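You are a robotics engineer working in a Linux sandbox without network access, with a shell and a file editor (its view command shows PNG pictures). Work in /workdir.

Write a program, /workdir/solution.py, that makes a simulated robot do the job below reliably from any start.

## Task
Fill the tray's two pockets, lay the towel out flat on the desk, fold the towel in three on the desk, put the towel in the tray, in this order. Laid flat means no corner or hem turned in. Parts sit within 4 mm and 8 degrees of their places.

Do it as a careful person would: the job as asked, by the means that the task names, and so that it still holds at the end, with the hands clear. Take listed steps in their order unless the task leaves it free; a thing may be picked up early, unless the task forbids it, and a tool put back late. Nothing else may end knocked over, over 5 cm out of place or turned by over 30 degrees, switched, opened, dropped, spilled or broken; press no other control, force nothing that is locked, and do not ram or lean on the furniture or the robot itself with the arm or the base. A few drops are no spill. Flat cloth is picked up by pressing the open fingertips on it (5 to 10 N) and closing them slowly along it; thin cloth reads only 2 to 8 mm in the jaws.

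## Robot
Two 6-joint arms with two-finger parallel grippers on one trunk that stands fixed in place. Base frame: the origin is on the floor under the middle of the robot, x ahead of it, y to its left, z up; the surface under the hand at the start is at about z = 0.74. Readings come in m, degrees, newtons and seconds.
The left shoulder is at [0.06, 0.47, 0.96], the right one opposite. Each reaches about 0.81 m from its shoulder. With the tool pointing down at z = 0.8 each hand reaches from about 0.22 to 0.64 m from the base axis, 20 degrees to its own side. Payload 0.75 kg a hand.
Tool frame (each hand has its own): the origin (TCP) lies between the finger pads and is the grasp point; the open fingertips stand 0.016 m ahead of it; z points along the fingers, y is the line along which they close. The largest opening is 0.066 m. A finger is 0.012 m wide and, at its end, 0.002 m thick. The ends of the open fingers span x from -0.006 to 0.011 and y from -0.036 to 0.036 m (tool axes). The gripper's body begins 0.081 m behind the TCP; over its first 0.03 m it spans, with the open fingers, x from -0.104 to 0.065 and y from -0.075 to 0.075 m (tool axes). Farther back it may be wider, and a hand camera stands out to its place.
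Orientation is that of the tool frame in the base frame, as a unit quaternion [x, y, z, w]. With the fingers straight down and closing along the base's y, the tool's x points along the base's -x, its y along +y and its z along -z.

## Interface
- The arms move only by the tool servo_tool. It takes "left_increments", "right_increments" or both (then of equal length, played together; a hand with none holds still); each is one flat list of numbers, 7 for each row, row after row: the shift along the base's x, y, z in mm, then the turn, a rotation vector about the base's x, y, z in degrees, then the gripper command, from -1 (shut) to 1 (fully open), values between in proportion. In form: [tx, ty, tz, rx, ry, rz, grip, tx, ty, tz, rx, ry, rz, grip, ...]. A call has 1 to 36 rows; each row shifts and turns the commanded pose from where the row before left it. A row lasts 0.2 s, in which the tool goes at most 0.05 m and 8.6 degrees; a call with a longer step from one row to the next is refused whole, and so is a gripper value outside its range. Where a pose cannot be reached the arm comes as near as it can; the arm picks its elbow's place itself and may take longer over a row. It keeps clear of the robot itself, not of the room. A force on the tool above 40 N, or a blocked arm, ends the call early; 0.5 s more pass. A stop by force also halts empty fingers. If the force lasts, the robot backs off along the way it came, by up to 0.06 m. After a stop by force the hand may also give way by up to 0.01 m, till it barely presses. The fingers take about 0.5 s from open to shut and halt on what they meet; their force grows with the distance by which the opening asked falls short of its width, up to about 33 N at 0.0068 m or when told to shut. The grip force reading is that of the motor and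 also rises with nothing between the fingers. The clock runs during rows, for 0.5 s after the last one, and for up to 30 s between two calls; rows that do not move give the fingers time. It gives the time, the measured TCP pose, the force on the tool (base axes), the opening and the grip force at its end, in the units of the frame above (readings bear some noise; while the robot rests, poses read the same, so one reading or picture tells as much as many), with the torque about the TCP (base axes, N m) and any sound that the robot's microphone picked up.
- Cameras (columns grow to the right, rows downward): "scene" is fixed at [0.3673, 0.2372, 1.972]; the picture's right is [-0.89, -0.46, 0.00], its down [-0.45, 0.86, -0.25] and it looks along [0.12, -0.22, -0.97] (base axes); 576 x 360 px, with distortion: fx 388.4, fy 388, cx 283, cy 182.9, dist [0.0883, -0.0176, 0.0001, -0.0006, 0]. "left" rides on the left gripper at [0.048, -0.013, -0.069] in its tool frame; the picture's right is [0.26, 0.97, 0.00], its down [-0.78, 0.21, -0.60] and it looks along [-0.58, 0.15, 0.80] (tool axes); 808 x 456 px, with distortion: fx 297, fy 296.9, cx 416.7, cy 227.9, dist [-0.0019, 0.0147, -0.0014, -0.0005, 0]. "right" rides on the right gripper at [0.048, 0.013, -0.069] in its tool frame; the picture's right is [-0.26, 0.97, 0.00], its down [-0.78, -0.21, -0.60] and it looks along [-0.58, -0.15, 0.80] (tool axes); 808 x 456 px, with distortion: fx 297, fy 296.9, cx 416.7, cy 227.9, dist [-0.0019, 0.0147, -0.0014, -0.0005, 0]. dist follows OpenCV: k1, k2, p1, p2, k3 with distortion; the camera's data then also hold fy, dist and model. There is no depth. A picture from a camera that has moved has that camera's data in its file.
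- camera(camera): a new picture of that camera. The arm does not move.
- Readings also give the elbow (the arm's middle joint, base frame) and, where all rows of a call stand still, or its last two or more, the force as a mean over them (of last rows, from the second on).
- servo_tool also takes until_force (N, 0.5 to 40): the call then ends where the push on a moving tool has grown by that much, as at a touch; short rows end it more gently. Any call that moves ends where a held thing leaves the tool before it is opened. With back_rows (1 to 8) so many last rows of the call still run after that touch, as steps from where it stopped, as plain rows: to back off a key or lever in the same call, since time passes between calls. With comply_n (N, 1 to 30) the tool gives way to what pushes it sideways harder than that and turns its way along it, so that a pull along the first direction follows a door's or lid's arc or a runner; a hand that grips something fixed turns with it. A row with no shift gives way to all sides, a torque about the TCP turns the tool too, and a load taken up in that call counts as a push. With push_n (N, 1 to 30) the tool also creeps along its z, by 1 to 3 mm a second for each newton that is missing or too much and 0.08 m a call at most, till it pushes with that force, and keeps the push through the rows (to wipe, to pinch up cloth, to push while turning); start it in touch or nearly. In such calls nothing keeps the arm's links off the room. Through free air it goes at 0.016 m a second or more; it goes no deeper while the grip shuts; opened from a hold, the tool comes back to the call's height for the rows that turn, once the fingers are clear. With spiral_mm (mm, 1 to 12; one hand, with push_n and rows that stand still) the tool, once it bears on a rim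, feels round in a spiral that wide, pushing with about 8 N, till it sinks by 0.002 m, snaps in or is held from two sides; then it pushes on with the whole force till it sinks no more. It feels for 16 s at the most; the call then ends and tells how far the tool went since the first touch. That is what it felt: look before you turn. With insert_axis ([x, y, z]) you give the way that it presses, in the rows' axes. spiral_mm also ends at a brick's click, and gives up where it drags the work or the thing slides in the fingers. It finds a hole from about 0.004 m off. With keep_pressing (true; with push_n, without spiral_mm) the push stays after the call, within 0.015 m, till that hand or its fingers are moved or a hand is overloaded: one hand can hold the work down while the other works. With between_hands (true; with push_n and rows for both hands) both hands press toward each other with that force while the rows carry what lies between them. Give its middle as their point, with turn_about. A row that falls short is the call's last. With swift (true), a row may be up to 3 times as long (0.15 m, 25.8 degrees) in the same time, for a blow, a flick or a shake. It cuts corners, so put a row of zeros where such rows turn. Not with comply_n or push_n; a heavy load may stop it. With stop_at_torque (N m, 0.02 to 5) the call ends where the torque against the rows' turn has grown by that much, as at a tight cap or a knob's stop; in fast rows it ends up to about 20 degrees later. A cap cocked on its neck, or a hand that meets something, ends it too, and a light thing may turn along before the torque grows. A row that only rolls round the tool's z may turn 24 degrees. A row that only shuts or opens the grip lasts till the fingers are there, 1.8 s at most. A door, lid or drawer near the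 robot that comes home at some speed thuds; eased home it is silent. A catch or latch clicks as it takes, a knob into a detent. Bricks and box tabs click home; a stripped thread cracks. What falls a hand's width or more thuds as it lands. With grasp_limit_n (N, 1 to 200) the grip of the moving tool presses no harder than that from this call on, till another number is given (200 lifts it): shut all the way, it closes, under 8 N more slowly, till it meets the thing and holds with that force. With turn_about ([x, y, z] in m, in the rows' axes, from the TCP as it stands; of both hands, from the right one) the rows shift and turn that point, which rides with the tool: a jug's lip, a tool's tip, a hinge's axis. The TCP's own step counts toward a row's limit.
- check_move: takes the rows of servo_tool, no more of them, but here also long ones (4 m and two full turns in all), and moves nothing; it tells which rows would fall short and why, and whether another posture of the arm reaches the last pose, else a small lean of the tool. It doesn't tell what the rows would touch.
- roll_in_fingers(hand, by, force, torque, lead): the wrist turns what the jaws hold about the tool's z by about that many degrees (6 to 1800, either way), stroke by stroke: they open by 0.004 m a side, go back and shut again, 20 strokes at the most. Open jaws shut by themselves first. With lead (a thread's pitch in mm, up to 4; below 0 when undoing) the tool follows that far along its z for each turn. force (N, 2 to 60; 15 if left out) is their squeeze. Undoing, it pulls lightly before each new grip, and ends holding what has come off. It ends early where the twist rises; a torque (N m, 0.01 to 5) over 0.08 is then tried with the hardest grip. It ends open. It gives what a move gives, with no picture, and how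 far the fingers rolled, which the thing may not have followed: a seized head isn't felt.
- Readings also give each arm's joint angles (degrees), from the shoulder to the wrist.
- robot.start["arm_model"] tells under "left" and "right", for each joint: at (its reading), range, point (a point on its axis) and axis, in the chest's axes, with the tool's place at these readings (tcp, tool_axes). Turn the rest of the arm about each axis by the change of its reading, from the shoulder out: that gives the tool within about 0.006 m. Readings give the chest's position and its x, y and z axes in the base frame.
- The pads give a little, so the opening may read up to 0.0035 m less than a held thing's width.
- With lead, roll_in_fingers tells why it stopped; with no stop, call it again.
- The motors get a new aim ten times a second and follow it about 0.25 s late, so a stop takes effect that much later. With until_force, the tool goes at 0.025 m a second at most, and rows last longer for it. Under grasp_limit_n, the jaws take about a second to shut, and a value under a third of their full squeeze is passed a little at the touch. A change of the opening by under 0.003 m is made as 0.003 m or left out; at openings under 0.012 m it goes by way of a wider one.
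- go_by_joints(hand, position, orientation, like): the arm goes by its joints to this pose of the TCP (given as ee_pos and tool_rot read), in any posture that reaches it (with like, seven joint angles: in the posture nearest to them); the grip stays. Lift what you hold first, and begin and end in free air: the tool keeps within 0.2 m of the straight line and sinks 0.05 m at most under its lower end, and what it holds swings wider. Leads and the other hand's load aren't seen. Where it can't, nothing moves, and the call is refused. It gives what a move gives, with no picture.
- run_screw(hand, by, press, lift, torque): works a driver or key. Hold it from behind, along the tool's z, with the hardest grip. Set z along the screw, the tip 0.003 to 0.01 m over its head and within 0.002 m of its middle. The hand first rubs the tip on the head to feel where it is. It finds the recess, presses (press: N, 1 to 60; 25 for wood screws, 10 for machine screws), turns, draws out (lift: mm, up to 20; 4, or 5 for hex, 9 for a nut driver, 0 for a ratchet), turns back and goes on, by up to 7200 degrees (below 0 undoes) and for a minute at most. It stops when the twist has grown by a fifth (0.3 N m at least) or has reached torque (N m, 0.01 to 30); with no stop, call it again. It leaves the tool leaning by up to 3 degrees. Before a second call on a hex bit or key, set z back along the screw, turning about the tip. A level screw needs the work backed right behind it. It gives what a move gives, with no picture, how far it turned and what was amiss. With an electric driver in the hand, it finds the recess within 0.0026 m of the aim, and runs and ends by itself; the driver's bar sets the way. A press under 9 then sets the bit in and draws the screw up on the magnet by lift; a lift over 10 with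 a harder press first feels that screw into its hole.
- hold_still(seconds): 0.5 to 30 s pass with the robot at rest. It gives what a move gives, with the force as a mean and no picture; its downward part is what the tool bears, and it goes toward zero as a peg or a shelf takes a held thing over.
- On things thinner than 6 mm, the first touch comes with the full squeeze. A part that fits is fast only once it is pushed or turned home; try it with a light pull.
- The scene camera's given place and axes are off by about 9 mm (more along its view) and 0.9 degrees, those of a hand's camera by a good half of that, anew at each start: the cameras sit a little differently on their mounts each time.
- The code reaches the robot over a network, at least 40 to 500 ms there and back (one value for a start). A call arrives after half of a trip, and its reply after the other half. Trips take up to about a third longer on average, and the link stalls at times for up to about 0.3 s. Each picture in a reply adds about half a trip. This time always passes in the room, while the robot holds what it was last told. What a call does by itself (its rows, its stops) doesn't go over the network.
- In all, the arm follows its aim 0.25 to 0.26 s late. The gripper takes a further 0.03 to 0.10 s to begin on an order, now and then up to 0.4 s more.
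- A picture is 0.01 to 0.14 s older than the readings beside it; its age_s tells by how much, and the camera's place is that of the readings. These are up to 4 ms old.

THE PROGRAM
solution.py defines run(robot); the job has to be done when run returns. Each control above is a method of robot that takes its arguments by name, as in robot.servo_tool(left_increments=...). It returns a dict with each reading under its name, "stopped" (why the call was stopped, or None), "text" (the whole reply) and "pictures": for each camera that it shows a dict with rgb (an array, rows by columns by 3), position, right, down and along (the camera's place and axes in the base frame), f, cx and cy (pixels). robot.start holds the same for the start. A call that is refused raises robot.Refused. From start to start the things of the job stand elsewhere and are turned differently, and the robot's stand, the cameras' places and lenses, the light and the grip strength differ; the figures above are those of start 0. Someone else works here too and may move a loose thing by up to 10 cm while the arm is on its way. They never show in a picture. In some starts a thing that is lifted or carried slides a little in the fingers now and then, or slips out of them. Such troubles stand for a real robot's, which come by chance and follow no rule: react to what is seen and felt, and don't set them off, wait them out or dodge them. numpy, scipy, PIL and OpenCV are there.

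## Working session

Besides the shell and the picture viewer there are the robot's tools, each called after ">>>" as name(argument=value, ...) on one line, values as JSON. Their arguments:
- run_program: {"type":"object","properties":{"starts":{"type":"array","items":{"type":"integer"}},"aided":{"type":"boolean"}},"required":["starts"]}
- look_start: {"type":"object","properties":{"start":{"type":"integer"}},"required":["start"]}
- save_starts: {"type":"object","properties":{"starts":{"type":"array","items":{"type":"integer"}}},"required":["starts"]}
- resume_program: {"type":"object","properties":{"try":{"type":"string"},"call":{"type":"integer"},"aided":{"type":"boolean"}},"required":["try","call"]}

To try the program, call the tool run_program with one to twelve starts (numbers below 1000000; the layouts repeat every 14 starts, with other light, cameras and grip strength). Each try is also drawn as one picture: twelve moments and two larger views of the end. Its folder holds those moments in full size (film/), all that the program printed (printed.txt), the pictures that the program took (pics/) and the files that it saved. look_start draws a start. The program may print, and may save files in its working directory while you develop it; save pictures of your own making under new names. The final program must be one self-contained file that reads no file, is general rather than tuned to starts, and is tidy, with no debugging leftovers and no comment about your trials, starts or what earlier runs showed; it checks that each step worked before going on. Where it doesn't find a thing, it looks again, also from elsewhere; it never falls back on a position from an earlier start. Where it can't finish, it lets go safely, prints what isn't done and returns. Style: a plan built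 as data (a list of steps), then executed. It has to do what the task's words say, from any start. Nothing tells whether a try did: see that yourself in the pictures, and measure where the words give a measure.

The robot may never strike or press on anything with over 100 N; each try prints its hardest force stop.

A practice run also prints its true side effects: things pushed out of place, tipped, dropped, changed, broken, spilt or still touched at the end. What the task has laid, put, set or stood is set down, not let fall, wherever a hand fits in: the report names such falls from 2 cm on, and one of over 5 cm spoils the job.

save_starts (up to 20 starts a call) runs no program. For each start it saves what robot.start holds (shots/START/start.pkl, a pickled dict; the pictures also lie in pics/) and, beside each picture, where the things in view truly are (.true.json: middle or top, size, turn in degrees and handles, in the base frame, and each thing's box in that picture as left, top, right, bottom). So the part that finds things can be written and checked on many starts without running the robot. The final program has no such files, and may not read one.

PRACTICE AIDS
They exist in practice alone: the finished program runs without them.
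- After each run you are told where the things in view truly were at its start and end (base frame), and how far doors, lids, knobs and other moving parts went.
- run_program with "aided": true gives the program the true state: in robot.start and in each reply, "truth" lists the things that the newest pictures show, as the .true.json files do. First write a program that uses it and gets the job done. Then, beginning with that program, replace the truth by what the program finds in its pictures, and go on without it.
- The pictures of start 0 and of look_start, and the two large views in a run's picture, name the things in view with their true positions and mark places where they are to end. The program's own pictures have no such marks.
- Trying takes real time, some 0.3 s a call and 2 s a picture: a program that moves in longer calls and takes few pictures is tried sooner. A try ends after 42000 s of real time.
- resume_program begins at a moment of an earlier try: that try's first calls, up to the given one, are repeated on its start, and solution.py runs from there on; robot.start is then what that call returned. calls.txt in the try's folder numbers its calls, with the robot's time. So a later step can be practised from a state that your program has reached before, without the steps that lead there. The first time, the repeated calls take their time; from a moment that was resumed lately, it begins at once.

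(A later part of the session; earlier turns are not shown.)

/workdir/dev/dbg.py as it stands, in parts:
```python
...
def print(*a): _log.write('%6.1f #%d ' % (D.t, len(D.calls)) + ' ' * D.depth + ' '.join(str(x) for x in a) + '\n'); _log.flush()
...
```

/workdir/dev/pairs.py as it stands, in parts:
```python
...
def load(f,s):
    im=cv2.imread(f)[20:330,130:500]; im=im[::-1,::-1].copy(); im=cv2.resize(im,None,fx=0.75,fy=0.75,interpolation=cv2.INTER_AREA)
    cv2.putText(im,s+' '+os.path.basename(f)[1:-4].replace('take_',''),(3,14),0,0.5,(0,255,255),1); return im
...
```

```bash
cd /workdir; python3 - <<'EOF'
import pickle
st=pickle.load(open('shots/0/start.pkl','rb'))
print([ (j['range']) for j in st['arm_model']['left']['joints']] if 'joints' in st['arm_model']['left'] else st['arm_model']['left'])
EOF
for s in 48 53 54 55 56; do echo == $s; grep -A1 "outline \['left', 'right', 'scene'\]" runs/015_start$s/log.txt | grep -v "^--" | paste - - | awk '{ if ($0 ~ /area (0\.9|1\.0)/) print }' | sed "s/outline.*scene'\]//; s/guess [0-9]* //; s/top.*//" | cut -c1-220; done
```

```text
{'at': [40.43, 7.31, 0.0, 91.03, -0.01, 82.81, 40.21], 'range': [[-175.0, 175.0], [-104.0, 70.0], [0.0, 0.0], [2.0, 178.0], [-175.0, 175.0], [-105.0, 126.0], [-175.0, 175.0]], 'point': [[0.06, 0.47, -0.048], [0.06, 0.47, 0.0], [0.06, 0.47, 0.0], [0.134, 0.4069, 0.29], [0.2847, 0.2786, 0.261], [0.36, 0.2144, 0.2465], [0.3584, 0.2158, 0.1418]], 'axis': [[0.0, 0.0, -1.0], [0.6485, 0.7612, 0.0], [0.0, 0.0, 0.0], [0.6485, 0.7612, 0.0], [-0.7532, 0.6416, 0.145], [0.6485, 0.7612, 0.0002], [0.0151, -0.0132, 0.9998]], 'slides': [False, False, False, False, False, False, False], 'tcp': [0.357, 0.2171, 0.0468], 'tool_axes': [[-0.9999, 0.003, 0.0144], [0.0032, 0.9999, 0.0132], [-0.0143, 0.0132, -0.9998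]]}
== 48
 257.0 #145   area 1.03 c [0.472 0.004] L [416. 410.] W [277. 268.] stray 8 flat True corners (262,135 a91 b4) (267,-133 a85 b9) (678,142 a90 b3) (676,-135 a90 b4)	 257.0 #145      TOWEL open 0.99 
 281.4 #157   area 1.02 c [ 0.454 -0.003] L [414. 415.] W [277. 269.] stray 6 flat True corners (251,138 a90 b3) (239,-131 a90 b3) (665,127 a91 b3) (653,-150 a91 b2)	 281.4 #157      TOWEL open 1.0 
 285.8 #163   area 1.02 c [ 0.455 -0.004] L [413. 415.] W [278. 270.] stray 6 flat True corners (252,138 a90 b3) (239,-131 a89 b3) (664,127 a90 b3) (653,-150 a91 b3)	 285.8 #163      TOWEL open 1.0 
 360.4 #197   area 0.91 c [ 0.491 -0.007] L [388. 380.] W [248. 279.] stray 17 flat False corners (309,133 a91 b2) (306,-147 a93 b1) (697,121 a79 b1) (685,-126 a90 b8)	 360.4 #197      TOWEL open 0.9 
 385.1 #209   area 1.02 c [ 0.473 -0.004] L [415. 415.] W [276. 264.] stray 10 flat False corners (261,132 a85 b6) (263,-132 a92 b3) (676,136 a91 b2) (678,-140 a90 b6)	 385.1 #209      TOWEL open 1.0 
 406.6 #221   area 1.02 c [ 0.488 -0.003] L [409. 413.] W [272. 278.] stray 7 flat True corners (279,131 a94 b0) (288,-146 a92 b3) (688,140 a90 b6) (700,-131 a88 b6)	 406.6 #221      TOWEL open 1.0 
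== 53
== 54
 272.1 #161   area 0.99 c [0.497 0.014] L [393. 408.] W [261. 270.] stray 17 flat False corners (309,145 a107 b4) (295,-124 a91 b2) (702,139 a92 b3) (703,-122 a88 b6)	 272.1 #161      TOWEL open 0.97 
 292.3 #173   area 1.01 c [0.507 0.013] L [409. 417.] W [264. 277.] stray 7 flat False corners (318,166 a93 b2) (289,-109 a90 b3) (727,134 a80 b8) (705,-129 a92 b4)	 292.3 #173      TOWEL open 0.99 
 316.6 #186   area 1.03 c [0.472 0.004] L [415. 413.] W [273. 266.] stray 9 flat True corners (259,133 a91 b4) (268,-132 a95 b4) (673,147 a89 b4) (681,-126 a91 b5)	 316.6 #186      TOWEL open 1.0 
 320.6 #192   area 1.03 c [0.471 0.004] L [414. 414.] W [274. 266.] stray 9 flat True corners (259,133 a90 b5) (267,-133 a95 b4) (672,148 a89 b4) (681,-126 a90 b5)	 320.6 #192      TOWEL open 1.0 
== 55
 360.4 #195   area 1.03 c [0.469 0.001] L [416. 412.] W [278. 269.] stray 8 flat True corners (259,134 a89 b5) (261,-135 a87 b6) (675,136 a88 b4) (672,-142 a93 b1)	 360.4 #195      TOWEL open 1.0 
 364.2 #201   area 1.02 c [ 0.468 -0.   ] L [415. 411.] W [278. 269.] stray 8 flat True corners (258,133 a91 b4) (262,-137 a89 b4) (674,136 a89 b4) (672,-142 a92 b2)	 364.2 #201      TOWEL open 1.0 
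== 56
 389.6 #196   area 1.03 c [0.464 0.011] L [416. 415.] W [277. 276.] stray 6 flat True corners (252,150 a85 b3) (256,-126 a92 b3) (667,150 a88 b6) (672,-127 a90 b3)	 389.6 #196      TOWEL open 1.0 
 394.1 #202   area 1.03 c [0.464 0.01 ] L [415. 414.] W [278. 276.] stray 6 flat True corners (252,151 a85 b3) (257,-125 a91 b4) (668,149 a92 b4) (671,-128 a90 b3)	 394.1 #202      TOWEL open 1.0 
 501.7 #251   area 1.03 c [ 0.473 -0.006] L [415. 418.] W [276. 262.] stray 10 flat False corners (259,125 a83 b11) (263,-137 a94 b2) (674,131 a88 b7) (681,-144 a91 b3)	 501.7 #251      TOWEL open 1.0 
 506.3 #257   area 1.03 c [ 0.472 -0.006] L [416. 418.] W [277. 261.] stray 11 flat False corners (258,124 a83 b11) (262,-137 a93 b4) (674,132 a88 b6) (680,-145 a90 b2)	 506.3 #257      TOWEL open 1.0 
```

```bash
cd /workdir; wc -l dev/src/*.py
```

```text
  196 dev/src/a_geometry.py
  342 dev/src/b_model.py
  189 dev/src/c_parts_sight.py
   91 dev/src/c_towel_sight.py
  232 dev/src/d_rig.py
  315 dev/src/e_parts.py
  427 dev/src/g_towel.py
   70 dev/src/z_plan.py
 1862 total
```

```bash
cd /workdir; cat dev/src/a_geometry.py dev/src/b_model.py
```

```text
"""Packs the gift tray: soap and jar into their pockets, then the towel, laid flat and folded in three.

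Lengths are in metres and angles in degrees. A hand's pose is the six numbers
(x, y, z, yaw, lean_x, lean_y): the tool hangs straight down, is turned by yaw about the
vertical, and then leans so that its fingers point toward (lean_x, lean_y).
"""
from collections import Counter
from dataclasses import dataclass

import cv2
import numpy as np
from scipy import ndimage, optimize

HANDS = ('left', 'right')
SIDE = {'left': 1.0, 'right': -1.0}
OTHER = {'left': 'right', 'right': 'left'}
DESK_Z, DESK_HALF = 0.74, (0.2975, 0.495)
PLATFORM_END, PLATFORM_Z = 0.17, 0.83


class Trouble(Exception):
    """A step did not come out as it should."""


# ---------------------------------------------------------------- geometry

def vec(*values):
    return np.array(values, float)


def norm(v):
    return np.linalg.norm(v, axis=-1)


def unit(v):
    v = np.asarray(v, float)
    return v / np.maximum(norm(v), 1e-9)[..., None]


def heading(v):
    return np.degrees(np.arctan2(v[1], v[0]))


def toward(angle):
    return vec(np.cos(np.radians(angle)), np.sin(np.radians(angle)))


def across(v):
    return vec(-v[1], v[0])


def wrap(angle, period=360.0):
    return (angle + period / 2) % period - period / 2


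def turn(x, y, z):
    """The matrix of a rotation vector."""
    return cv2.Rodrigues(np.radians(vec(x, y, z)))[0]


def rotvec(matrix):
    return np.degrees(cv2.Rodrigues(matrix)[0].ravel())


def quaternion_axes(q):
    v, w = unit(q)[:3], unit(q)[3]
    return turn(*(unit(v) * 2 * np.degrees(np.arctan2(norm(v), w))))


STRAIGHT_DOWN = np.diag([-1.0, 1.0, -1.0])


def axes_of(pose):
    return turn(pose[5], -pose[4], 0) @ turn(0, 0, pose[3]) @ STRAIGHT_DOWN


def pose_of(hand, point, axes):
    fingers = axes[:, 2]
    lean = unit(fingers[:2]) * np.degrees(np.arctan2(norm(fingers[:2]), -fingers[2]))
    yaw = heading((turn(-lean[1], lean[0], 0) @ axes @ STRAIGHT_DOWN)[:, 0])
    bearing = bearing_of(hand, point)
    return vec(*point, bearing + wrap(yaw - bearing), *lean)


# ---------------------------------------------------------------- arms

SHOULDER = {hand: vec(0.06, 0.47 * SIDE[hand], 0.96) for hand in HANDS}
UPPER_ARM = vec(0.0596, 0.0, 0.3)
FOREARM = 0.3
WRIST_TO_TCP = 0.1997
WRIST_REACH = 0.585


def bearing_of(hand, point):
    return heading(np.asarray(point)[:2] - SHOULDER[hand][:2])


def forward(hand, q):
    """The TCP and the tool's axes at six joint angles."""
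    sense = -SIDE[hand]
    axes = turn(0, 0, sense * q[0]) @ turn(0, q[1], 0)
    point = SHOULDER[hand] + axes @ UPPER_ARM
    axes = axes @ turn(0, q[2], 0)
    point = point + FOREARM * axes[:, 2]
    axes = axes @ turn(0, 0, sense * q[3]) @ turn(0, q[4], 0) @ turn(0, 0, sense * q[5])
    return point + WRIST_TO_TCP * axes[:, 2], axes


def inverse(hand, point, axes):
    """The joint angles for a tool pose; beyond reach, those of the nearly straight arm."""
    wrist = point - WRIST_TO_TCP * axes[:, 2] - SHOULDER[hand]
    upper, offset = norm(UPPER_ARM), np.arctan2(UPPER_ARM[0], UPPER_ARM[2])
    span = min(norm(wrist), WRIST_REACH + 0.012)
    bend = np.arccos(max((span ** 2 - upper ** 2 - FOREARM ** 2) / (2 * upper * FOREARM), -1))
    rise = (np.arctan2(norm(wrist[:2]), wrist[2])
            - np.arctan2(FOREARM * np.sin(bend), upper + FOREARM * np.cos(bend)))
    rest = (turn(0, 0, heading(wrist)) @ turn(0, np.degrees(rise + bend), 0)).T @ axes
    sense = -SIDE[hand]
    return np.degrees(vec(sense * np.arctan2(wrist[1], wrist[0]), rise - offset, bend + offset,
                          sense * np.arctan2(rest[1, 2], rest[0, 2]),
                          np.arccos(np.clip(rest[2, 2], -1, 1)),
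                          sense * np.arctan2(rest[2, 1], -rest[2, 0])))


def wrist_span(hand, pose):
    return norm(pose[:3] - WRIST_TO_TCP * axes_of(pose)[:, 2] - SHOULDER[hand])


# ---------------------------------------------------------------- cameras

@dataclass
class Camera:
    """A pinhole camera with OpenCV's distortion; the columns of axes are right, down and along."""
    place: np.ndarray
    axes: np.ndarray
    focal: np.ndarray
    centre: np.ndarray
    dist: np.ndarray
    size: np.ndarray

    @staticmethod
    def of(picture):
        u, _, vt = np.linalg.svd(np.array([picture[k] for k in ('right', 'down', 'along')], float).T)
        return Camera(vec(*picture['position']), u @ vt, vec(picture['f'], picture.get('fy', picture['f'])),
                      vec(picture['cx'], picture['cy']), vec(*picture.get('dist', [0] * 5)),
                      vec(*picture['rgb'].shape[1::-1]))

    def at(self, place, axes):
        return Camera(place, axes, self.focal, self.centre, self.dist, self.size)

    def project(self, points):
        """Pixels of points; what lies behind the camera lands far outside the picture."""
        local = (points - self.place) @ self.axes
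        depth = np.maximum(local[..., 2], 1e-4)
        x, y = local[..., 0] / depth, local[..., 1] / depth
        k1, k2, p1, p2, k3 = self.dist
        r2 = np.minimum(x * x + y * y, 1.2 * np.sum((self.size / self.focal / 2) ** 2))
        gain = 1 + r2 * (k1 + r2 * (k2 + r2 * k3))
        slant = 2 * np.clip(p1 * y + p2 * x, -0.1, 0.1)
        return np.stack([x * (gain + slant) + p2 * r2, y * (gain + slant) + p1 * r2], -1) * self.focal + self.centre

    def shows(self, pixels, margin=2):
        return np.all((pixels >= margin) & (pixels <= self.size - 1 - margin), axis=-1)

    def ground(self, pixels, z):
        """Where the rays of pixels meet the level z."""
        matrix = np.array([[self.focal[0], 0, self.centre[0]], [0, self.focal[1], self.centre[1]], [0, 0, 1]])
        flat = cv2.undistortPoints(np.asarray(pixels, float).reshape(-1, 1, 2), matrix, self.dist)[:, 0]
        rays = np.c_[flat, np.ones(len(flat))] @ self.axes.T
        return self.place + rays * ((z - self.place[2]) / np.minimum(rays[:, 2], -1e-3))[:, None]


def sample(image, pixels, outside=0.0):
    """An image's values at a two-dimensional array of pixels."""
    where = np.clip(pixels, -1e4, 1e4).astype(np.float32)
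    return cv2.remap(image, where[..., 0], where[..., 1], cv2.INTER_LINEAR,
                     borderMode=cv2.BORDER_CONSTANT, borderValue=outside)


class Grid:
    """A map of the desk seen from above: rows run along x and columns along y."""

    def __init__(self, low, high, cell):
        self.low, self.cell = vec(*low), cell
        self.xs, self.ys = (np.arange(a, b, cell) for a, b in zip(low, high))
        self.xy = np.stack(np.meshgrid(self.xs, self.ys, indexing='ij'), -1)

    def points(self, z):
        return np.concatenate([self.xy, np.full(self.xy.shape[:2] + (1,), z)], -1)

    def index(self, xy):
        return (np.asarray(xy)[..., :2] - self.low) / self.cell

    def value(self, image, xy):
        where = np.moveaxis(np.atleast_2d(self.index(xy)), -1, 0)
        return ndimage.map_coordinates(image.astype(np.float32), where, order=1)


# ---------------------------------------------------------------- the tray and the fingers

# In the tray's own frame x runs from the pocket block toward the towel's bay.
TRAY_HALF = vec(0.2, 0.1)
TRAY_WALL = 0.006
RIM_Z, BLOCK_Z, POCKET_EDGE_Z, TRAY_FLOOR_Z = 0.774, 0.7665, 0.7647, 0.745
BLOCK_END = -0.128
ROUND_POCKET, ROUND_POCKET_RADIUS = vec(-0.161, 0.048), 0.022
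SLOT, SLOT_HALF = vec(-0.161, -0.038), vec(0.0152, 0.036)

# A finger's outline in the tool frame, from its outer root over its tip to its inner root,
# with y counted outward from the pad.
FINGER = np.array([[16.8, 16.2, -20.0], [9.6, 0.25, 15.5], [-0.2, -0.1, 14.7], [-12.4, 3.2, -20.0]]) / 1000

ON_DESK, ON_TRAY, ON_TOOL = range(3)


def edge(frame, start, end, light, count):
    """Samples of an edge: rows of (frame, point, point a little along, point a little to the light side)."""
    start, end = vec(*start), vec(*end)
    points = start + np.linspace(0.04, 0.96, count)[:, None] * (end - start)
    return np.c_[np.full(count, frame), points, points + 1e-4 * unit(end - start), points + 1e-4 * vec(*light)]


def box_side(frame, centre, half, axis, sign, z, light, count):
    out = np.eye(2)[axis] * sign
    middle, along = centre + out * half, np.eye(2)[1 - axis] * half
    return edge(frame, (*(middle - along), z), (*(middle + along), z), (*(out * light), 0), count)


def tray_edges(eye):
    """The tray's edges between light and dark wood, as seen from a point of its own frame."""
    edges = []
    block = vec((BLOCK_END - TRAY_HALF[0] + TRAY_WALL) / 2, 0)
    block_half = vec(BLOCK_END - block[0], TRAY_HALF[1] - TRAY_WALL)
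    close = norm(eye - vec(*block, BLOCK_Z)) < 0.5
    for axis in (0, 1):
        for sign in (-1, 1):
            outside = sign * eye[axis] > TRAY_HALF[axis]
            edges.append(box_side(ON_TRAY, 0, TRAY_HALF, axis, sign, DESK_Z if outside else RIM_Z, 1, 20 + 14 * axis))
            outside = sign * (eye[axis] - block[axis]) > block_half[axis]
            if (axis, sign) == (0, 1):
                edges.append(box_side(ON_TRAY, block, block_half, axis, sign, BLOCK_Z, -1, 20))
            elif close:
                edges.append(box_side(ON_TRAY, block, block_half, axis, sign, RIM_Z if outside else BLOCK_Z,
                                      -1, 20 - 13 * axis))
            if close:
                edges.append(box_side(ON_TRAY, SLOT, SLOT_HALF, axis, sign, POCKET_EDGE_Z, 1, 10 - 5 * axis))
    for angle in range(0, 360 * int(close), 18):
        point = ROUND_POCKET + ROUND_POCKET_RADIUS * toward(angle)
        edges.append(edge(ON_TRAY, (*point, POCKET_EDGE_Z), (*(point + 1e-4 * toward(angle + 90)), POCKET_EDGE_Z),
                          (*toward(angle), 0), 1))
    return np.concatenate(edges)


def finger_outlines(width):
    return [(FINGER + vec(0, width / 2, 0)) * vec(1, sign, 1) for sign in (-1, 1)]


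def finger_edges(width):
    edges = []
    for sign, (root, outer, inner, heel) in zip((-1, 1), finger_outlines(width)):
        edges += [edge(ON_TOOL, outer, root, (1, 0, 0), 12), edge(ON_TOOL, outer, inner, (0, 0, 1), 5),
                  edge(ON_TOOL, inner, heel, (-1, -sign, 0), 12)]
    return np.concatenate(edges)


# ---------------------------------------------------------------- calibration

DESK_COLOUR = vec(200, 155, 85)


def wood_lightness(rgb):
    return np.log(np.maximum(rgb[..., 0] + rgb[..., 1] - 1.5 * rgb[..., 2], 0) + 15)


@dataclass
class View:
    """A picture, white-balanced, with the calibrated camera and tool pose that belong to it."""
    name: str
    rgb: np.ndarray
    raw: Camera
    joints: np.ndarray
    width: float
    camera: Camera = None
    tool: tuple = None
    hidden: np.ndarray = None


class Model:
    """Estimates the errors of arms and cameras and the places of desk and tray from edges in pictures.

    An arm has six joint offsets, a shift, and a turn and a shift of its camera's mount. The
    last six numbers of the state are the small errors of one picture alone.
    """
    ARM = [0.6, 0.3, 0.3, 2.5, 2.5, 2.5] + [0.008] * 3 + [0.6] * 3 + [0.005] * 3
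    SPREADS = {'left': ARM, 'right': ARM, 'scene': [0.7] * 3 + [0.007] * 3, 'desk': [0.015, 0.015, 0.002, 0.002],
               'tray': [0.01, 0.01, 2.0], 'picture': [0.12] * 3 + [0.0004] * 3}

    def __init__(self, start):
        ends = np.cumsum([len(s) for s in self.SPREADS.values()])
        self.part = {name: np.arange(end - len(s), end) for (name, s), end in zip(self.SPREADS.items(), ends)}
        self.scale = np.concatenate(list(self.SPREADS.values()))
        self.state = np.zeros(len(self.scale))
        self.cov = np.diag(self.scale ** 2)
        self.gain = {}
        self.random = np.random.default_rng(0)
        self.mount = {}
        for hand in HANDS:
            camera, axes = Camera.of(start['pictures'][hand]), quaternion_axes(start[hand + '_tool_rot'])
            self.mount[hand] = (axes.T @ (camera.place - start[hand + '_ee_pos']), axes.T @ camera.axes)

    @property
    def desk(self):
        """The near right and the far left corner of the desk's top."""
        middle, half = self.state[self.part['desk']].reshape(2, 2)
        return np.array([middle - half, middle + half])

    @property
    def tray(self):
        """The x, y and yaw of the tray's middle."""
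        return self.state[self.part['tray']]

    def from_tray(self, xy):
        return self.tray[:2] + np.asarray(xy) @ turn(0, 0, self.tray[2])[:2, :2].T

    def to_tray(self, xy):
        return (np.asarray(xy)[..., :2] - self.tray[:2]) @ turn(0, 0, self.tray[2])[:2, :2]

    def on_desk(self, xy, margin=0.0):
        xy = np.asarray(xy)[..., :2]
        return np.all((xy > self.desk[0] + margin) & (xy < self.desk[1] - margin), axis=-1)

    def over_tray(self, xy, margin=0.0):
        return np.all(np.abs(self.to_tray(xy)) < TRAY_HALF + margin, axis=-1)

    def assume(self, name, values):
        """Takes a fresh rough estimate of one part and forgets what was known of it."""
        index = self.part[name]
        self.state[index] = values
        self.cov[index, :] = self.cov[:, index] = 0
        self.cov[index, index] = self.scale[index] ** 2

    def tool(self, hand, joints, state=None):
        """Where the tool truly is when the joints read so."""
        errors = (self.state if state is None else state)[self.part[hand]]
        point, axes = forward(hand, joints + errors[:6])
        return point + errors[6:9], axes

    def joints(self, hand, pose):
        """What the joints read when the tool truly has this pose."""
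        errors = self.state[self.part[hand]]
        return inverse(hand, pose[:3] - errors[6:9], axes_of(pose)) - errors[:6]

    def view(self, name, picture, joints=None, width=0.0):
        rgb = picture['rgb'].astype(np.float32)
        view = View(name, rgb, Camera.of(picture), joints, width)
        self.locate(view, self.state)
        if name not in self.gain:
            colours, seen = from_above(view, Grid((0.3, -0.45), (0.7, 0.45), 0.01), DESK_Z)
            colours = colours[seen]
            warm = colours[colours[:, 0] > np.median(colours[:, 0])]
            self.gain[name] = (DESK_COLOUR / np.median(warm, axis=0)).astype(np.float32)
        rgb *= self.gain[name]
        return view

    def poses(self, view, state):
        if view.name not in HANDS:
            errors = state[self.part['scene']]
            return view.raw.at(view.raw.place + errors[3:], view.raw.axes @ turn(*errors[:3])), None
        errors, own = state[self.part[view.name]], state[self.part['picture']]
        point, axes = self.tool(view.name, view.joints, state)
        point, axes = point + own[3:], axes @ turn(*own[:3])
        place, mount = self.mount[view.name]
        return view.raw.at(point + axes @ (place + errors[12:]), axes @ mount @ turn(*errors[9:12])), (point, axes)

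    def locate(self, view, state):
        view.camera, view.tool = self.poses(view, state)
        view.hidden = np.zeros(view.rgb.shape[:2], np.uint8)
        if view.tool is not None:
            for outline in finger_outlines(view.width):
                root, outer, inner, heel = view.camera.project(view.tool[0] + outline @ view.tool[1].T)
                shape = [outer + 2000 * unit(root - outer), outer, inner, inner + 2000 * unit(heel - inner)]
                cv2.fillPoly(view.hidden, [np.round(shape).astype(np.int32)], 1)
            view.hidden = cv2.dilate(view.hidden, np.ones((7, 7), np.uint8))

    def pixels(self, view, edges, state, columns=slice(1, 4)):
        camera, tool = self.poses(view, state)
        points = edges[:, columns].copy()
        desk, tray = state[self.part['desk']], state[self.part['tray']]
        on = edges[:, 0] == ON_DESK
        points[on, :2] = desk[:2] + (2 * points[on, :2] - 1) * desk[2:]
        on = edges[:, 0] == ON_TRAY
        points[on] = points[on] @ turn(0, 0, tray[2]).T + vec(*tray[:2], 0)
        if tool is not None:
            on = edges[:, 0] == ON_TOOL
            points[on] = points[on] @ tool[1].T + tool[0]
        return camera.project(points)

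    def room_edges(self, eye):
        """The edges of the tray and those of the desk that neither tray nor platform hides."""
        edges = [tray_edges(vec(*self.to_tray(eye), eye[2]))]
        low, span = self.desk[0], self.desk[1] - self.desk[0]
        for axis in (0, 1):
            for sign in (-1, 1):
                bound = self.desk[int(sign > 0), axis]
                if sign * (eye[axis] - bound) < 0 and (axis == 1 or bound > PLATFORM_END + 0.02):
                    side = box_side(ON_DESK, 0.5, 0.5, axis, sign, DESK_Z, -1, 56 - 20 * axis)
                    points = np.c_[low + side[:, 1:3] * span, side[:, 3]]
                    sight = points + (eye - points) * (RIM_Z - DESK_Z) / (eye[2] - DESK_Z)
                    edges.append(side[~self.over_tray(sight, 0.006)])
        return np.concatenate(edges)

    def fit_fingers(self, view):
        return self.fit(view, finger_edges(view.width), view.rgb[..., 0] + 15, lambda: 0 * view.hidden)

    def fit_room(self, view, covered=0):
        return self.fit(view, self.room_edges(view.camera.place), np.exp(wood_lightness(view.rgb)),
                        lambda: view.hidden | covered)

    def fit(self, view, edges, image, blocked):
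        """Matches known edges in a picture and refines the whole state; False if they do not fit."""
        edges = edges[view.camera.shows(self.pixels(view, edges, self.state), 4)]
        if len(edges) < 20:
            return False
        image = cv2.GaussianBlur(image, (0, 0), 0.7)
        free = np.concatenate([self.part[name] for name in (view.name, 'desk', 'tray', 'picture')])
        state, information = self.state.copy(), np.linalg.inv(self.cov)
        for radius in (None, 6.0, 3.0, 2.0) if view.name in HANDS else (3.0, 2.0, 2.0):
            pixels = self.pixels(view, edges, state)
            normal = unit(self.pixels(view, edges, state, slice(4, 7)) - pixels)[:, ::-1] * vec(-1, 1)
            normal *= np.sign(np.sum((self.pixels(view, edges, state, slice(7, 10)) - pixels) * normal, 1))[:, None]
            slope = np.zeros((len(edges), len(state)))
            for k in free:
                step = np.eye(len(state))[k] * self.scale[k] * 1e-3
                slope[:, k] = np.sum((self.pixels(view, edges, state + step) - pixels) * normal, 1) / step[k]
            offsets = np.arange(-(radius or 70) - 2, (radius or 70) + 2.1, 0.5)
            contrast = step_response(image, pixels, normal, offsets, blocked())
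            if radius is None:
                state += self.search(contrast, offsets, slope)
            else:
                found, shifts = strongest(contrast[:, 4:-4], offsets[4:-4])
                change = np.zeros(len(state))
                for _ in range(5):
                    misses = shifts - slope @ change
                    weights = 0.7 * found / (1 + (misses / (0.35 * radius)) ** 2)
                    updated = information + slope.T @ (slope * weights[:, None])
                    change = np.linalg.solve(updated, slope.T @ (weights * shifts) - information @ (state - self.state))
                state += change
            self.locate(view, state)
        usable = view.camera.shows(pixels) & (sample(blocked(), pixels[None])[0] == 0)
        matches = np.sum(usable & found & (np.abs(misses) < 1))
        if matches < max(15, 0.55 * usable.sum()):
            self.locate(view, self.state)
            return False
        self.state, self.cov = state, np.linalg.inv(updated)
        self.assume('picture', 0.0)
        return True

    def search(self, contrast, offsets, slope):
        """The change of state, within what is still uncertain, that brings most samples onto edges."""
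        root = np.linalg.cholesky(self.cov)
        directions = np.linalg.svd(slope @ root, full_matrices=False)[2][:12]
        effect = slope @ root @ directions.T
        mean, cov, rows = np.zeros(len(directions)), np.eye(len(directions)), np.arange(len(slope))
        for blur in (8, 8, 6, 5, 4, 3, 2, 1.5):
            merit = np.clip(ndimage.gaussian_filter1d(contrast, 2 * blur, axis=1) * 5 * blur, 0, 0.4)
            draws = mean + self.random.standard_normal((1200, len(mean))) @ np.linalg.cholesky(cov).T
            columns = np.clip(np.round(2 * (draws @ effect.T - offsets[0])).astype(int), 0, len(offsets) - 1)
            best = draws[np.argsort(0.15 * np.sum(draws ** 2, 1) - merit[rows, columns].sum(1))[:60]]
            mean, cov = best.mean(0), 1.5 * np.cov(best.T) + 1e-6 * np.eye(len(mean))
        return root @ directions.T @ mean


def step_response(image, pixels, normal, offsets, blocked=None):
    """How fast an image brightens along each normal, as a share of its lighter side per half pixel."""
    line = pixels[:, None] + offsets[:, None] * normal[:, None]
    along = (normal[:, ::-1] * vec(-1, 1))[:, None]
    profile = np.mean([sample(image, line + k * along, np.nan) for k in (-2, 0, 2)], 0)
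    level = ndimage.maximum_filter1d(np.nan_to_num(profile, nan=1.0), 25, axis=1)
    response = np.nan_to_num(np.gradient(profile, axis=1)) / level
    if blocked is not None:
        response[sample(blocked, line) > 0] = 0
    return response


def strongest(response, offsets, least=0.015):
    """For each row, whether it has a clear peak, and the peak's offset."""
    rows, peak = np.arange(len(response)), response.argmax(1)
    inner = np.clip(peak, 1, len(offsets) - 2)
    before, top, after = (response[rows, inner + k] for k in (-1, 0, 1))
    fraction = np.clip(0.5 * (before - after) / np.minimum(before - 2 * top + after, -1e-9), -0.5, 0.5)
    return (peak == inner) & (top > least) & (before > 0) & (after > 0), offsets[inner] + fraction * (offsets[1] - offsets[0])


ROOM = Grid((0.1, -0.66), (0.96, 0.66), 0.004)


def from_above(view, grid, z):
    """A picture laid onto a level, and where it truly shows that level."""
    pixels = view.camera.project(grid.points(z))
    return sample(view.rgb, pixels), view.camera.shows(pixels) & (sample(view.hidden, pixels) == 0)


def largest_patch(mask):
    labels, count = ndimage.label(mask)
    return labels == 1 + np.argmax(np.bincount(labels.ravel(), minlength=2)[1:]) if count else mask


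def rough_tray(view):
    """The x, y and yaw at which the tray's pattern of dark and light wood fits best, or None."""
    rgb, seen = from_above(view, ROOM, BLOCK_Z)
    light = seen * np.clip((wood_lightness(rgb) - wood_lightness(DESK_COLOUR) + 0.3) / 0.25, -1, 1)
    patch = Grid((-0.26, -0.26), (0.261, 0.261), ROOM.cell)
    best = (0.0, None)
    for yaw in range(-180, 180, 3):
        own = patch.xy @ turn(0, 0, yaw)[:2, :2]
        whole, inside, around = (np.all(np.abs(own) < TRAY_HALF + k, -1) for k in (0, -TRAY_WALL, 0.025))
        pockets = (norm(own - ROUND_POCKET) < ROUND_POCKET_RADIUS) | np.all(np.abs(own - SLOT) < SLOT_HALF, -1)
        block = inside & (own[..., 0] < BLOCK_END)
        areas = ((whole & ~block, -0.35), (pockets, -0.15), (block & ~pockets, 0.2), (around & ~whole, 0.3))
        pattern = sum(weight * area / area.sum() for area, weight in areas)
        score = cv2.filter2D(light.astype(np.float32), -1, pattern, borderType=cv2.BORDER_CONSTANT)
        if score.max() > best[0]:
            best = (score.max(), vec(*ROOM.xy.reshape(-1, 2)[score.argmax()], yaw))
    return best[1] if best[0] > 0.5 else None


def rough_desk(view, ignored):
    """The middle and half size of the desk, placed so that the light wood ends most clearly along its sides."""
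    rgb, seen = from_above(view, ROOM, DESK_Z)
    usable = ndimage.binary_erosion(seen, iterations=4) & ~ignored
    middles = []
    for axis, values in enumerate((ROOM.xs, ROOM.ys)):
        rise = ndimage.gaussian_filter(wood_lightness(rgb), 1.5, order=(1 - axis, axis))
        band = usable & (np.abs(ROOM.xy[..., 1 - axis] - (0.0, 0.5)[axis]) < (0.4, 0.22)[axis])
        profile = np.sum(np.clip(rise, -0.06, 0.06) * band, 1 - axis) / (band.sum(1 - axis) + 10)
        first, last = (np.interp(values + sign * DESK_HALF[axis], values, profile, 0, 0) for sign in (-1, 1))
        middles.append(values[np.argmax((axis == 1) * first - last)])
    return vec(*middles, *DESK_HALF)
```

```bash
cd /workdir; cat dev/src/d_rig.py
```

```text
# ---------------------------------------------------------------- moving

OPEN = 0.066
ROW_SHIFT, ROW_TURN, CALL_ROWS = 0.0495, 8.5, 36
JOINT_PLAY = vec(0.2, 0.45, 0.32, 0.06, 0.02, 0.17)
HAND_CORNERS = np.array([(x, y, -0.081) for x in (-0.104, 0.065) for y in (-0.04, 0.04)]
                        + [(0, -0.075, -0.081), (0, 0.075, -0.081), (0.068, 0, -0.06)])
PARKED = {hand: vec(0.26, 0.48 * SIDE[hand], 1.08, 0, -12, 0) for hand in HANDS}
TRAVEL_Z = 0.9


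class Halt(Trouble):
    """The robot ended a move early."""


def leaning(point, yaw, lean=0.0, roll=0.0):
    """The pose whose fingers lean toward the side that the hand's camera looks to, and roll along the jaws."""
    return vec(*point, yaw, *(lean * toward(yaw) + roll * toward(yaw + 90)))


def reaching(hand, pose):
    """A pose with as much more lean away from the shoulder as the arm needs to get there."""
    bearing = bearing_of(hand, pose)
    for lean in range(100):
        leant = vec(*pose[:3], bearing + wrap(pose[3] - bearing), *(pose[4:] + lean * toward(bearing)))
        if wrist_span(hand, leant) < WRIST_REACH:
            break
    return leant


def moved(pose, x=0.0, y=0.0, z=0.0):
    return pose + vec(x, y, z, 0, 0, 0)


def is_clear(hand, pose, jaw):
    """Whether the hand keeps off the desk and off the robot's own platform and shoulder."""
    axes = axes_of(pose)
    body = pose[:3] + HAND_CORNERS @ axes.T
    fingers = [np.linspace((tip, side * (jaw / 2 + 0.003), 0.016), (root, side * (jaw / 2 + 0.04), -0.075), 12)
               for tip, root in ((-0.006, -0.02), (0.011, 0.03)) for side in (-1, 1)]
    points = np.r_[body, pose[:3] + np.concatenate(fingers) @ axes.T]
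    on_platform = (points[:, 0] < PLATFORM_END + 0.018) & (points[:, 2] < PLATFORM_Z + 0.008)
    on_shoulder = (norm(points[:, :2] - SHOULDER[hand][:2]) < 0.105) & (points[:, 2] < 0.94)
    return body[:, 2].min() > DESK_Z + 0.008 and not np.any(on_platform | on_shoulder)


def within_reach(hand, pose, jaw=OPEN):
    q = inverse(hand, pose[:3], axes_of(pose))
    return (wrist_span(hand, pose) < WRIST_REACH + 0.002 and q[1] < 70 and 15 < q[4] < 120 and np.all(np.abs(q) < 170)
            and is_clear(hand, pose, jaw))


def limited(v, length):
    return v * min(1.0, length / max(norm(v), 1e-9))


@dataclass
class Leg:
    """A straight piece of a hand's way, which takes at least so many rows; None keeps what was."""
    pose: np.ndarray = None
    jaw: float = None
    rows: int = 1


class Arm:
    """Turns true poses into rows. Friction keeps each joint a fixed play behind its aim, so the rows lead by that."""

    def __init__(self, hand, model, reading):
        self.hand, self.model, self.jaw = hand, model, OPEN
        self.read(reading)
        self.resume()

    def read(self, reading):
        self.joints = inverse(self.hand, vec(*reading[self.hand + '_ee_pos']),
                              quaternion_axes(reading[self.hand + '_tool_rot']))
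        self.width, self.force = reading[self.hand + '_gripper_width'], vec(*reading[self.hand + '_ft_force'])

    @property
    def tool(self):
        return self.model.tool(self.hand, self.joints)

    @property
    def measured(self):
        return pose_of(self.hand, *self.tool)

    def anchor(self):
        """Counts further rows from where the joints are, so that the next move makes up what the last one missed."""
        self.aim = self.joints
        self.command = forward(self.hand, self.joints + JOINT_PLAY * self.slack)

    def resume(self):
        """Goes on from where the hand has come to rest."""
        self.pose, self.slack = self.measured, np.zeros(6)
        self.jaw = min(self.width, OPEN) if self.jaw else 0.0
        self.anchor()

    def row(self, pose, jaw):
        joints = self.model.joints(self.hand, pose)
        self.slack = np.clip(self.slack + (joints - self.aim) / 0.06, -1, 1)
        self.aim, self.pose, self.jaw = joints, pose, jaw
        point, axes = forward(self.hand, joints + JOINT_PLAY * self.slack)
        shift = limited(point - self.command[0], ROW_SHIFT)
        rotation = limited(rotvec(axes @ self.command[1].T), ROW_TURN)
        self.command = (self.command[0] + shift, turn(*rotation) @ self.command[1])
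        return [float(value) for value in (*(1000 * shift), *rotation, np.clip(2 * jaw / OPEN - 1, -1, 1))]


class Rig:
    """The robot in true coordinates, with what has been seen of the loose things."""

    def __init__(self, robot):
        self.robot, self.model = robot, Model(robot.start)
        self.arms = {hand: Arm(hand, self.model, robot.start) for hand in HANDS}
        self.parts, self.searches, self.towel, self.let_go_at = {}, Counter(), None, None

    def look(self, name):
        picture = self.robot.camera(camera=name)['pictures'][name]
        if name in HANDS:
            return self.model.view(name, picture, self.arms[name].joints, self.arms[name].width)
        return self.model.view(name, picture)

    def go(self, ways, step=0.045, touching=False):
        """Moves hands along their ways, leg by leg together; touching tells that they end pressed on something."""
        ways = {hand: [leg if isinstance(leg, Leg) else Leg(leg) for leg in (way if isinstance(way, list) else [way])]
                for hand, way in ways.items()}
        paths = {hand: [vec(*self.arms[hand].pose, self.arms[hand].jaw)] for hand in ways}
        for legs in zip(*ways.values()):
            goals = [vec(*(path[-1][:6] if leg.pose is None else leg.pose), path[-1][6] if leg.jaw is None else leg.jaw)
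                     for leg, path in zip(legs, paths.values())]
            count = max(max(leg.rows, norm((goal - path[-1])[:3]) / step, norm((goal - path[-1])[3:6]) / 7.5)
                        for leg, goal, path in zip(legs, goals, paths.values()))
            for goal, path in zip(goals, paths.values()):
                path.extend(np.linspace(path[-1], goal, int(np.ceil(count - 1e-6)) + 1)[1:])
        for first in range(1, len(next(iter(paths.values()))), CALL_ROWS):
            self.play({hand: path[first:first + CALL_ROWS] for hand, path in paths.items()}, touching)

    def play(self, paths, touching):
        rows = {hand + '_increments': sum((self.arms[hand].row(point[:6], point[6]) for point in path), [])
                for hand, path in paths.items()}
        try:
            reading = self.robot.servo_tool(**rows)
        except self.robot.Refused as refusal:
            reading = dict(self.robot.hold_still(seconds=0.5), stopped=str(refusal))
        for hand, arm in self.arms.items():
            arm.read(reading)
            if hand in paths and (reading['stopped'] or norm(arm.tool[0] - arm.pose[:3]) > 0.035):
                arm.resume()
            elif hand in paths and not touching:
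                arm.anchor()
        if reading['stopped']:
            raise Halt(reading['stopped'])

    def bear(self, ways, step=0.045):
        """A move onto something, which may as well end early at the robot's force limit."""
        try:
            self.go(ways, step, touching=True)
        except Halt as halt:
            if 'force' not in str(halt):
                raise

    def settle(self, hand, pose, within=0.0008):
        """Repeats a small move until the hand has got there."""
        for _ in range(4):
            miss = self.arms[hand].measured - pose
            if norm(miss[:3]) < within and norm(miss[3:]) < 900 * within:
                break
            self.go({hand: Leg(pose, rows=2)})

    def travel(self, goals, jaw=None):
        """Takes empty hands to poses by a way that is well above everything on the desk."""
        ways = {}
        for hand, goal in goals.items():
            start = self.arms[hand].pose
            height = TRAVEL_Z * (norm(goal[:2] - start[:2]) > 0.03 or abs(goal[3] - start[3]) > 30)
            ways[hand] = [moved(start, z=max(height - start[2], 0)), Leg(moved(goal, z=max(height - goal[2], 0)), jaw), goal]
        self.go(ways)

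    def park(self, hands=HANDS):
        away = {hand: PARKED[hand] for hand in hands if norm(self.arms[hand].pose - PARKED[hand]) > 0.01}
        if away:
            self.travel(away, OPEN)


# ---------------------------------------------------------------- the survey

def covered(rig, view, *placings):
    """The pixels of a view in which loose things may hide edges of desk and tray."""
    mask = cv2.dilate((towel_evidence(view) > 0.5).astype(np.uint8), np.ones((9, 9), np.uint8))
    for part, placing in (*rig.parts.items(), *placings):
        corners = view.camera.project(placing.corners(part)).clip(-2000, 3000).astype(np.int32)
        cv2.fillConvexPoly(mask, cv2.convexHull(corners), 1)
        cv2.polylines(mask, [cv2.convexHull(corners)], True, 1, 13)
    return mask


def locate_tray(rig):
    """Finds the tray afresh in the scene camera's picture, which it returns."""
    for turned in (0, 1):
        rig.travel({hand: PARKED[hand] + turned * vec(-0.04, 0.1 * SIDE[hand], 0, 25 * SIDE[hand], 0, 0)
                    for hand in HANDS}, OPEN)
        view = rig.look('scene')
        tray = rough_tray(view)
        if tray is not None:
            rig.model.assume('tray', tray)
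            return view
    raise Trouble('the tray is not to be seen')


def survey(rig):
    """Finds desk and tray, and calibrates both arms and all cameras on their edges."""
    model = rig.model
    scene = locate_tray(rig)
    model.assume('desk', rough_desk(scene, model.over_tray(ROOM.xy, 0.02)))
    model.fit_room(scene, covered(rig, scene))
    x, y, _ = model.tray
    stations = [(leaning((0.30, 0.30, 1.05), -10, -15), leaning((0.36, -0.12, 1.0), 85, 12)),
                (PARKED['left'], leaning((x - 0.15, y, 1.02), 0, -10)),
                (leaning((0.38, 0.42, 0.95), -100), leaning((x - 0.02, y + 0.05, 0.95), -90)),
                (leaning((0.45, 0.12, 0.97), -100, 10), leaning((x - 0.15, y + 0.03, 0.9), 0)),
                (leaning((0.33, 0.18, 0.95), 20), leaning((x - 0.13, y - 0.02, 0.88), 90))]
    fitted = dict.fromkeys(HANDS, 0)
    for number, poses in enumerate(stations):
        rig.go(dict(zip(HANDS, poses)))
        for hand in HANDS:
            view = rig.look(hand)
            if number < 3:
                model.fit_fingers(view)
            fitted[hand] += model.fit_room(view, covered(rig, view))
    if min(fitted.values()) < 3:
        raise Trouble('the edges of desk and tray do not fit the hands\' pictures')
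```

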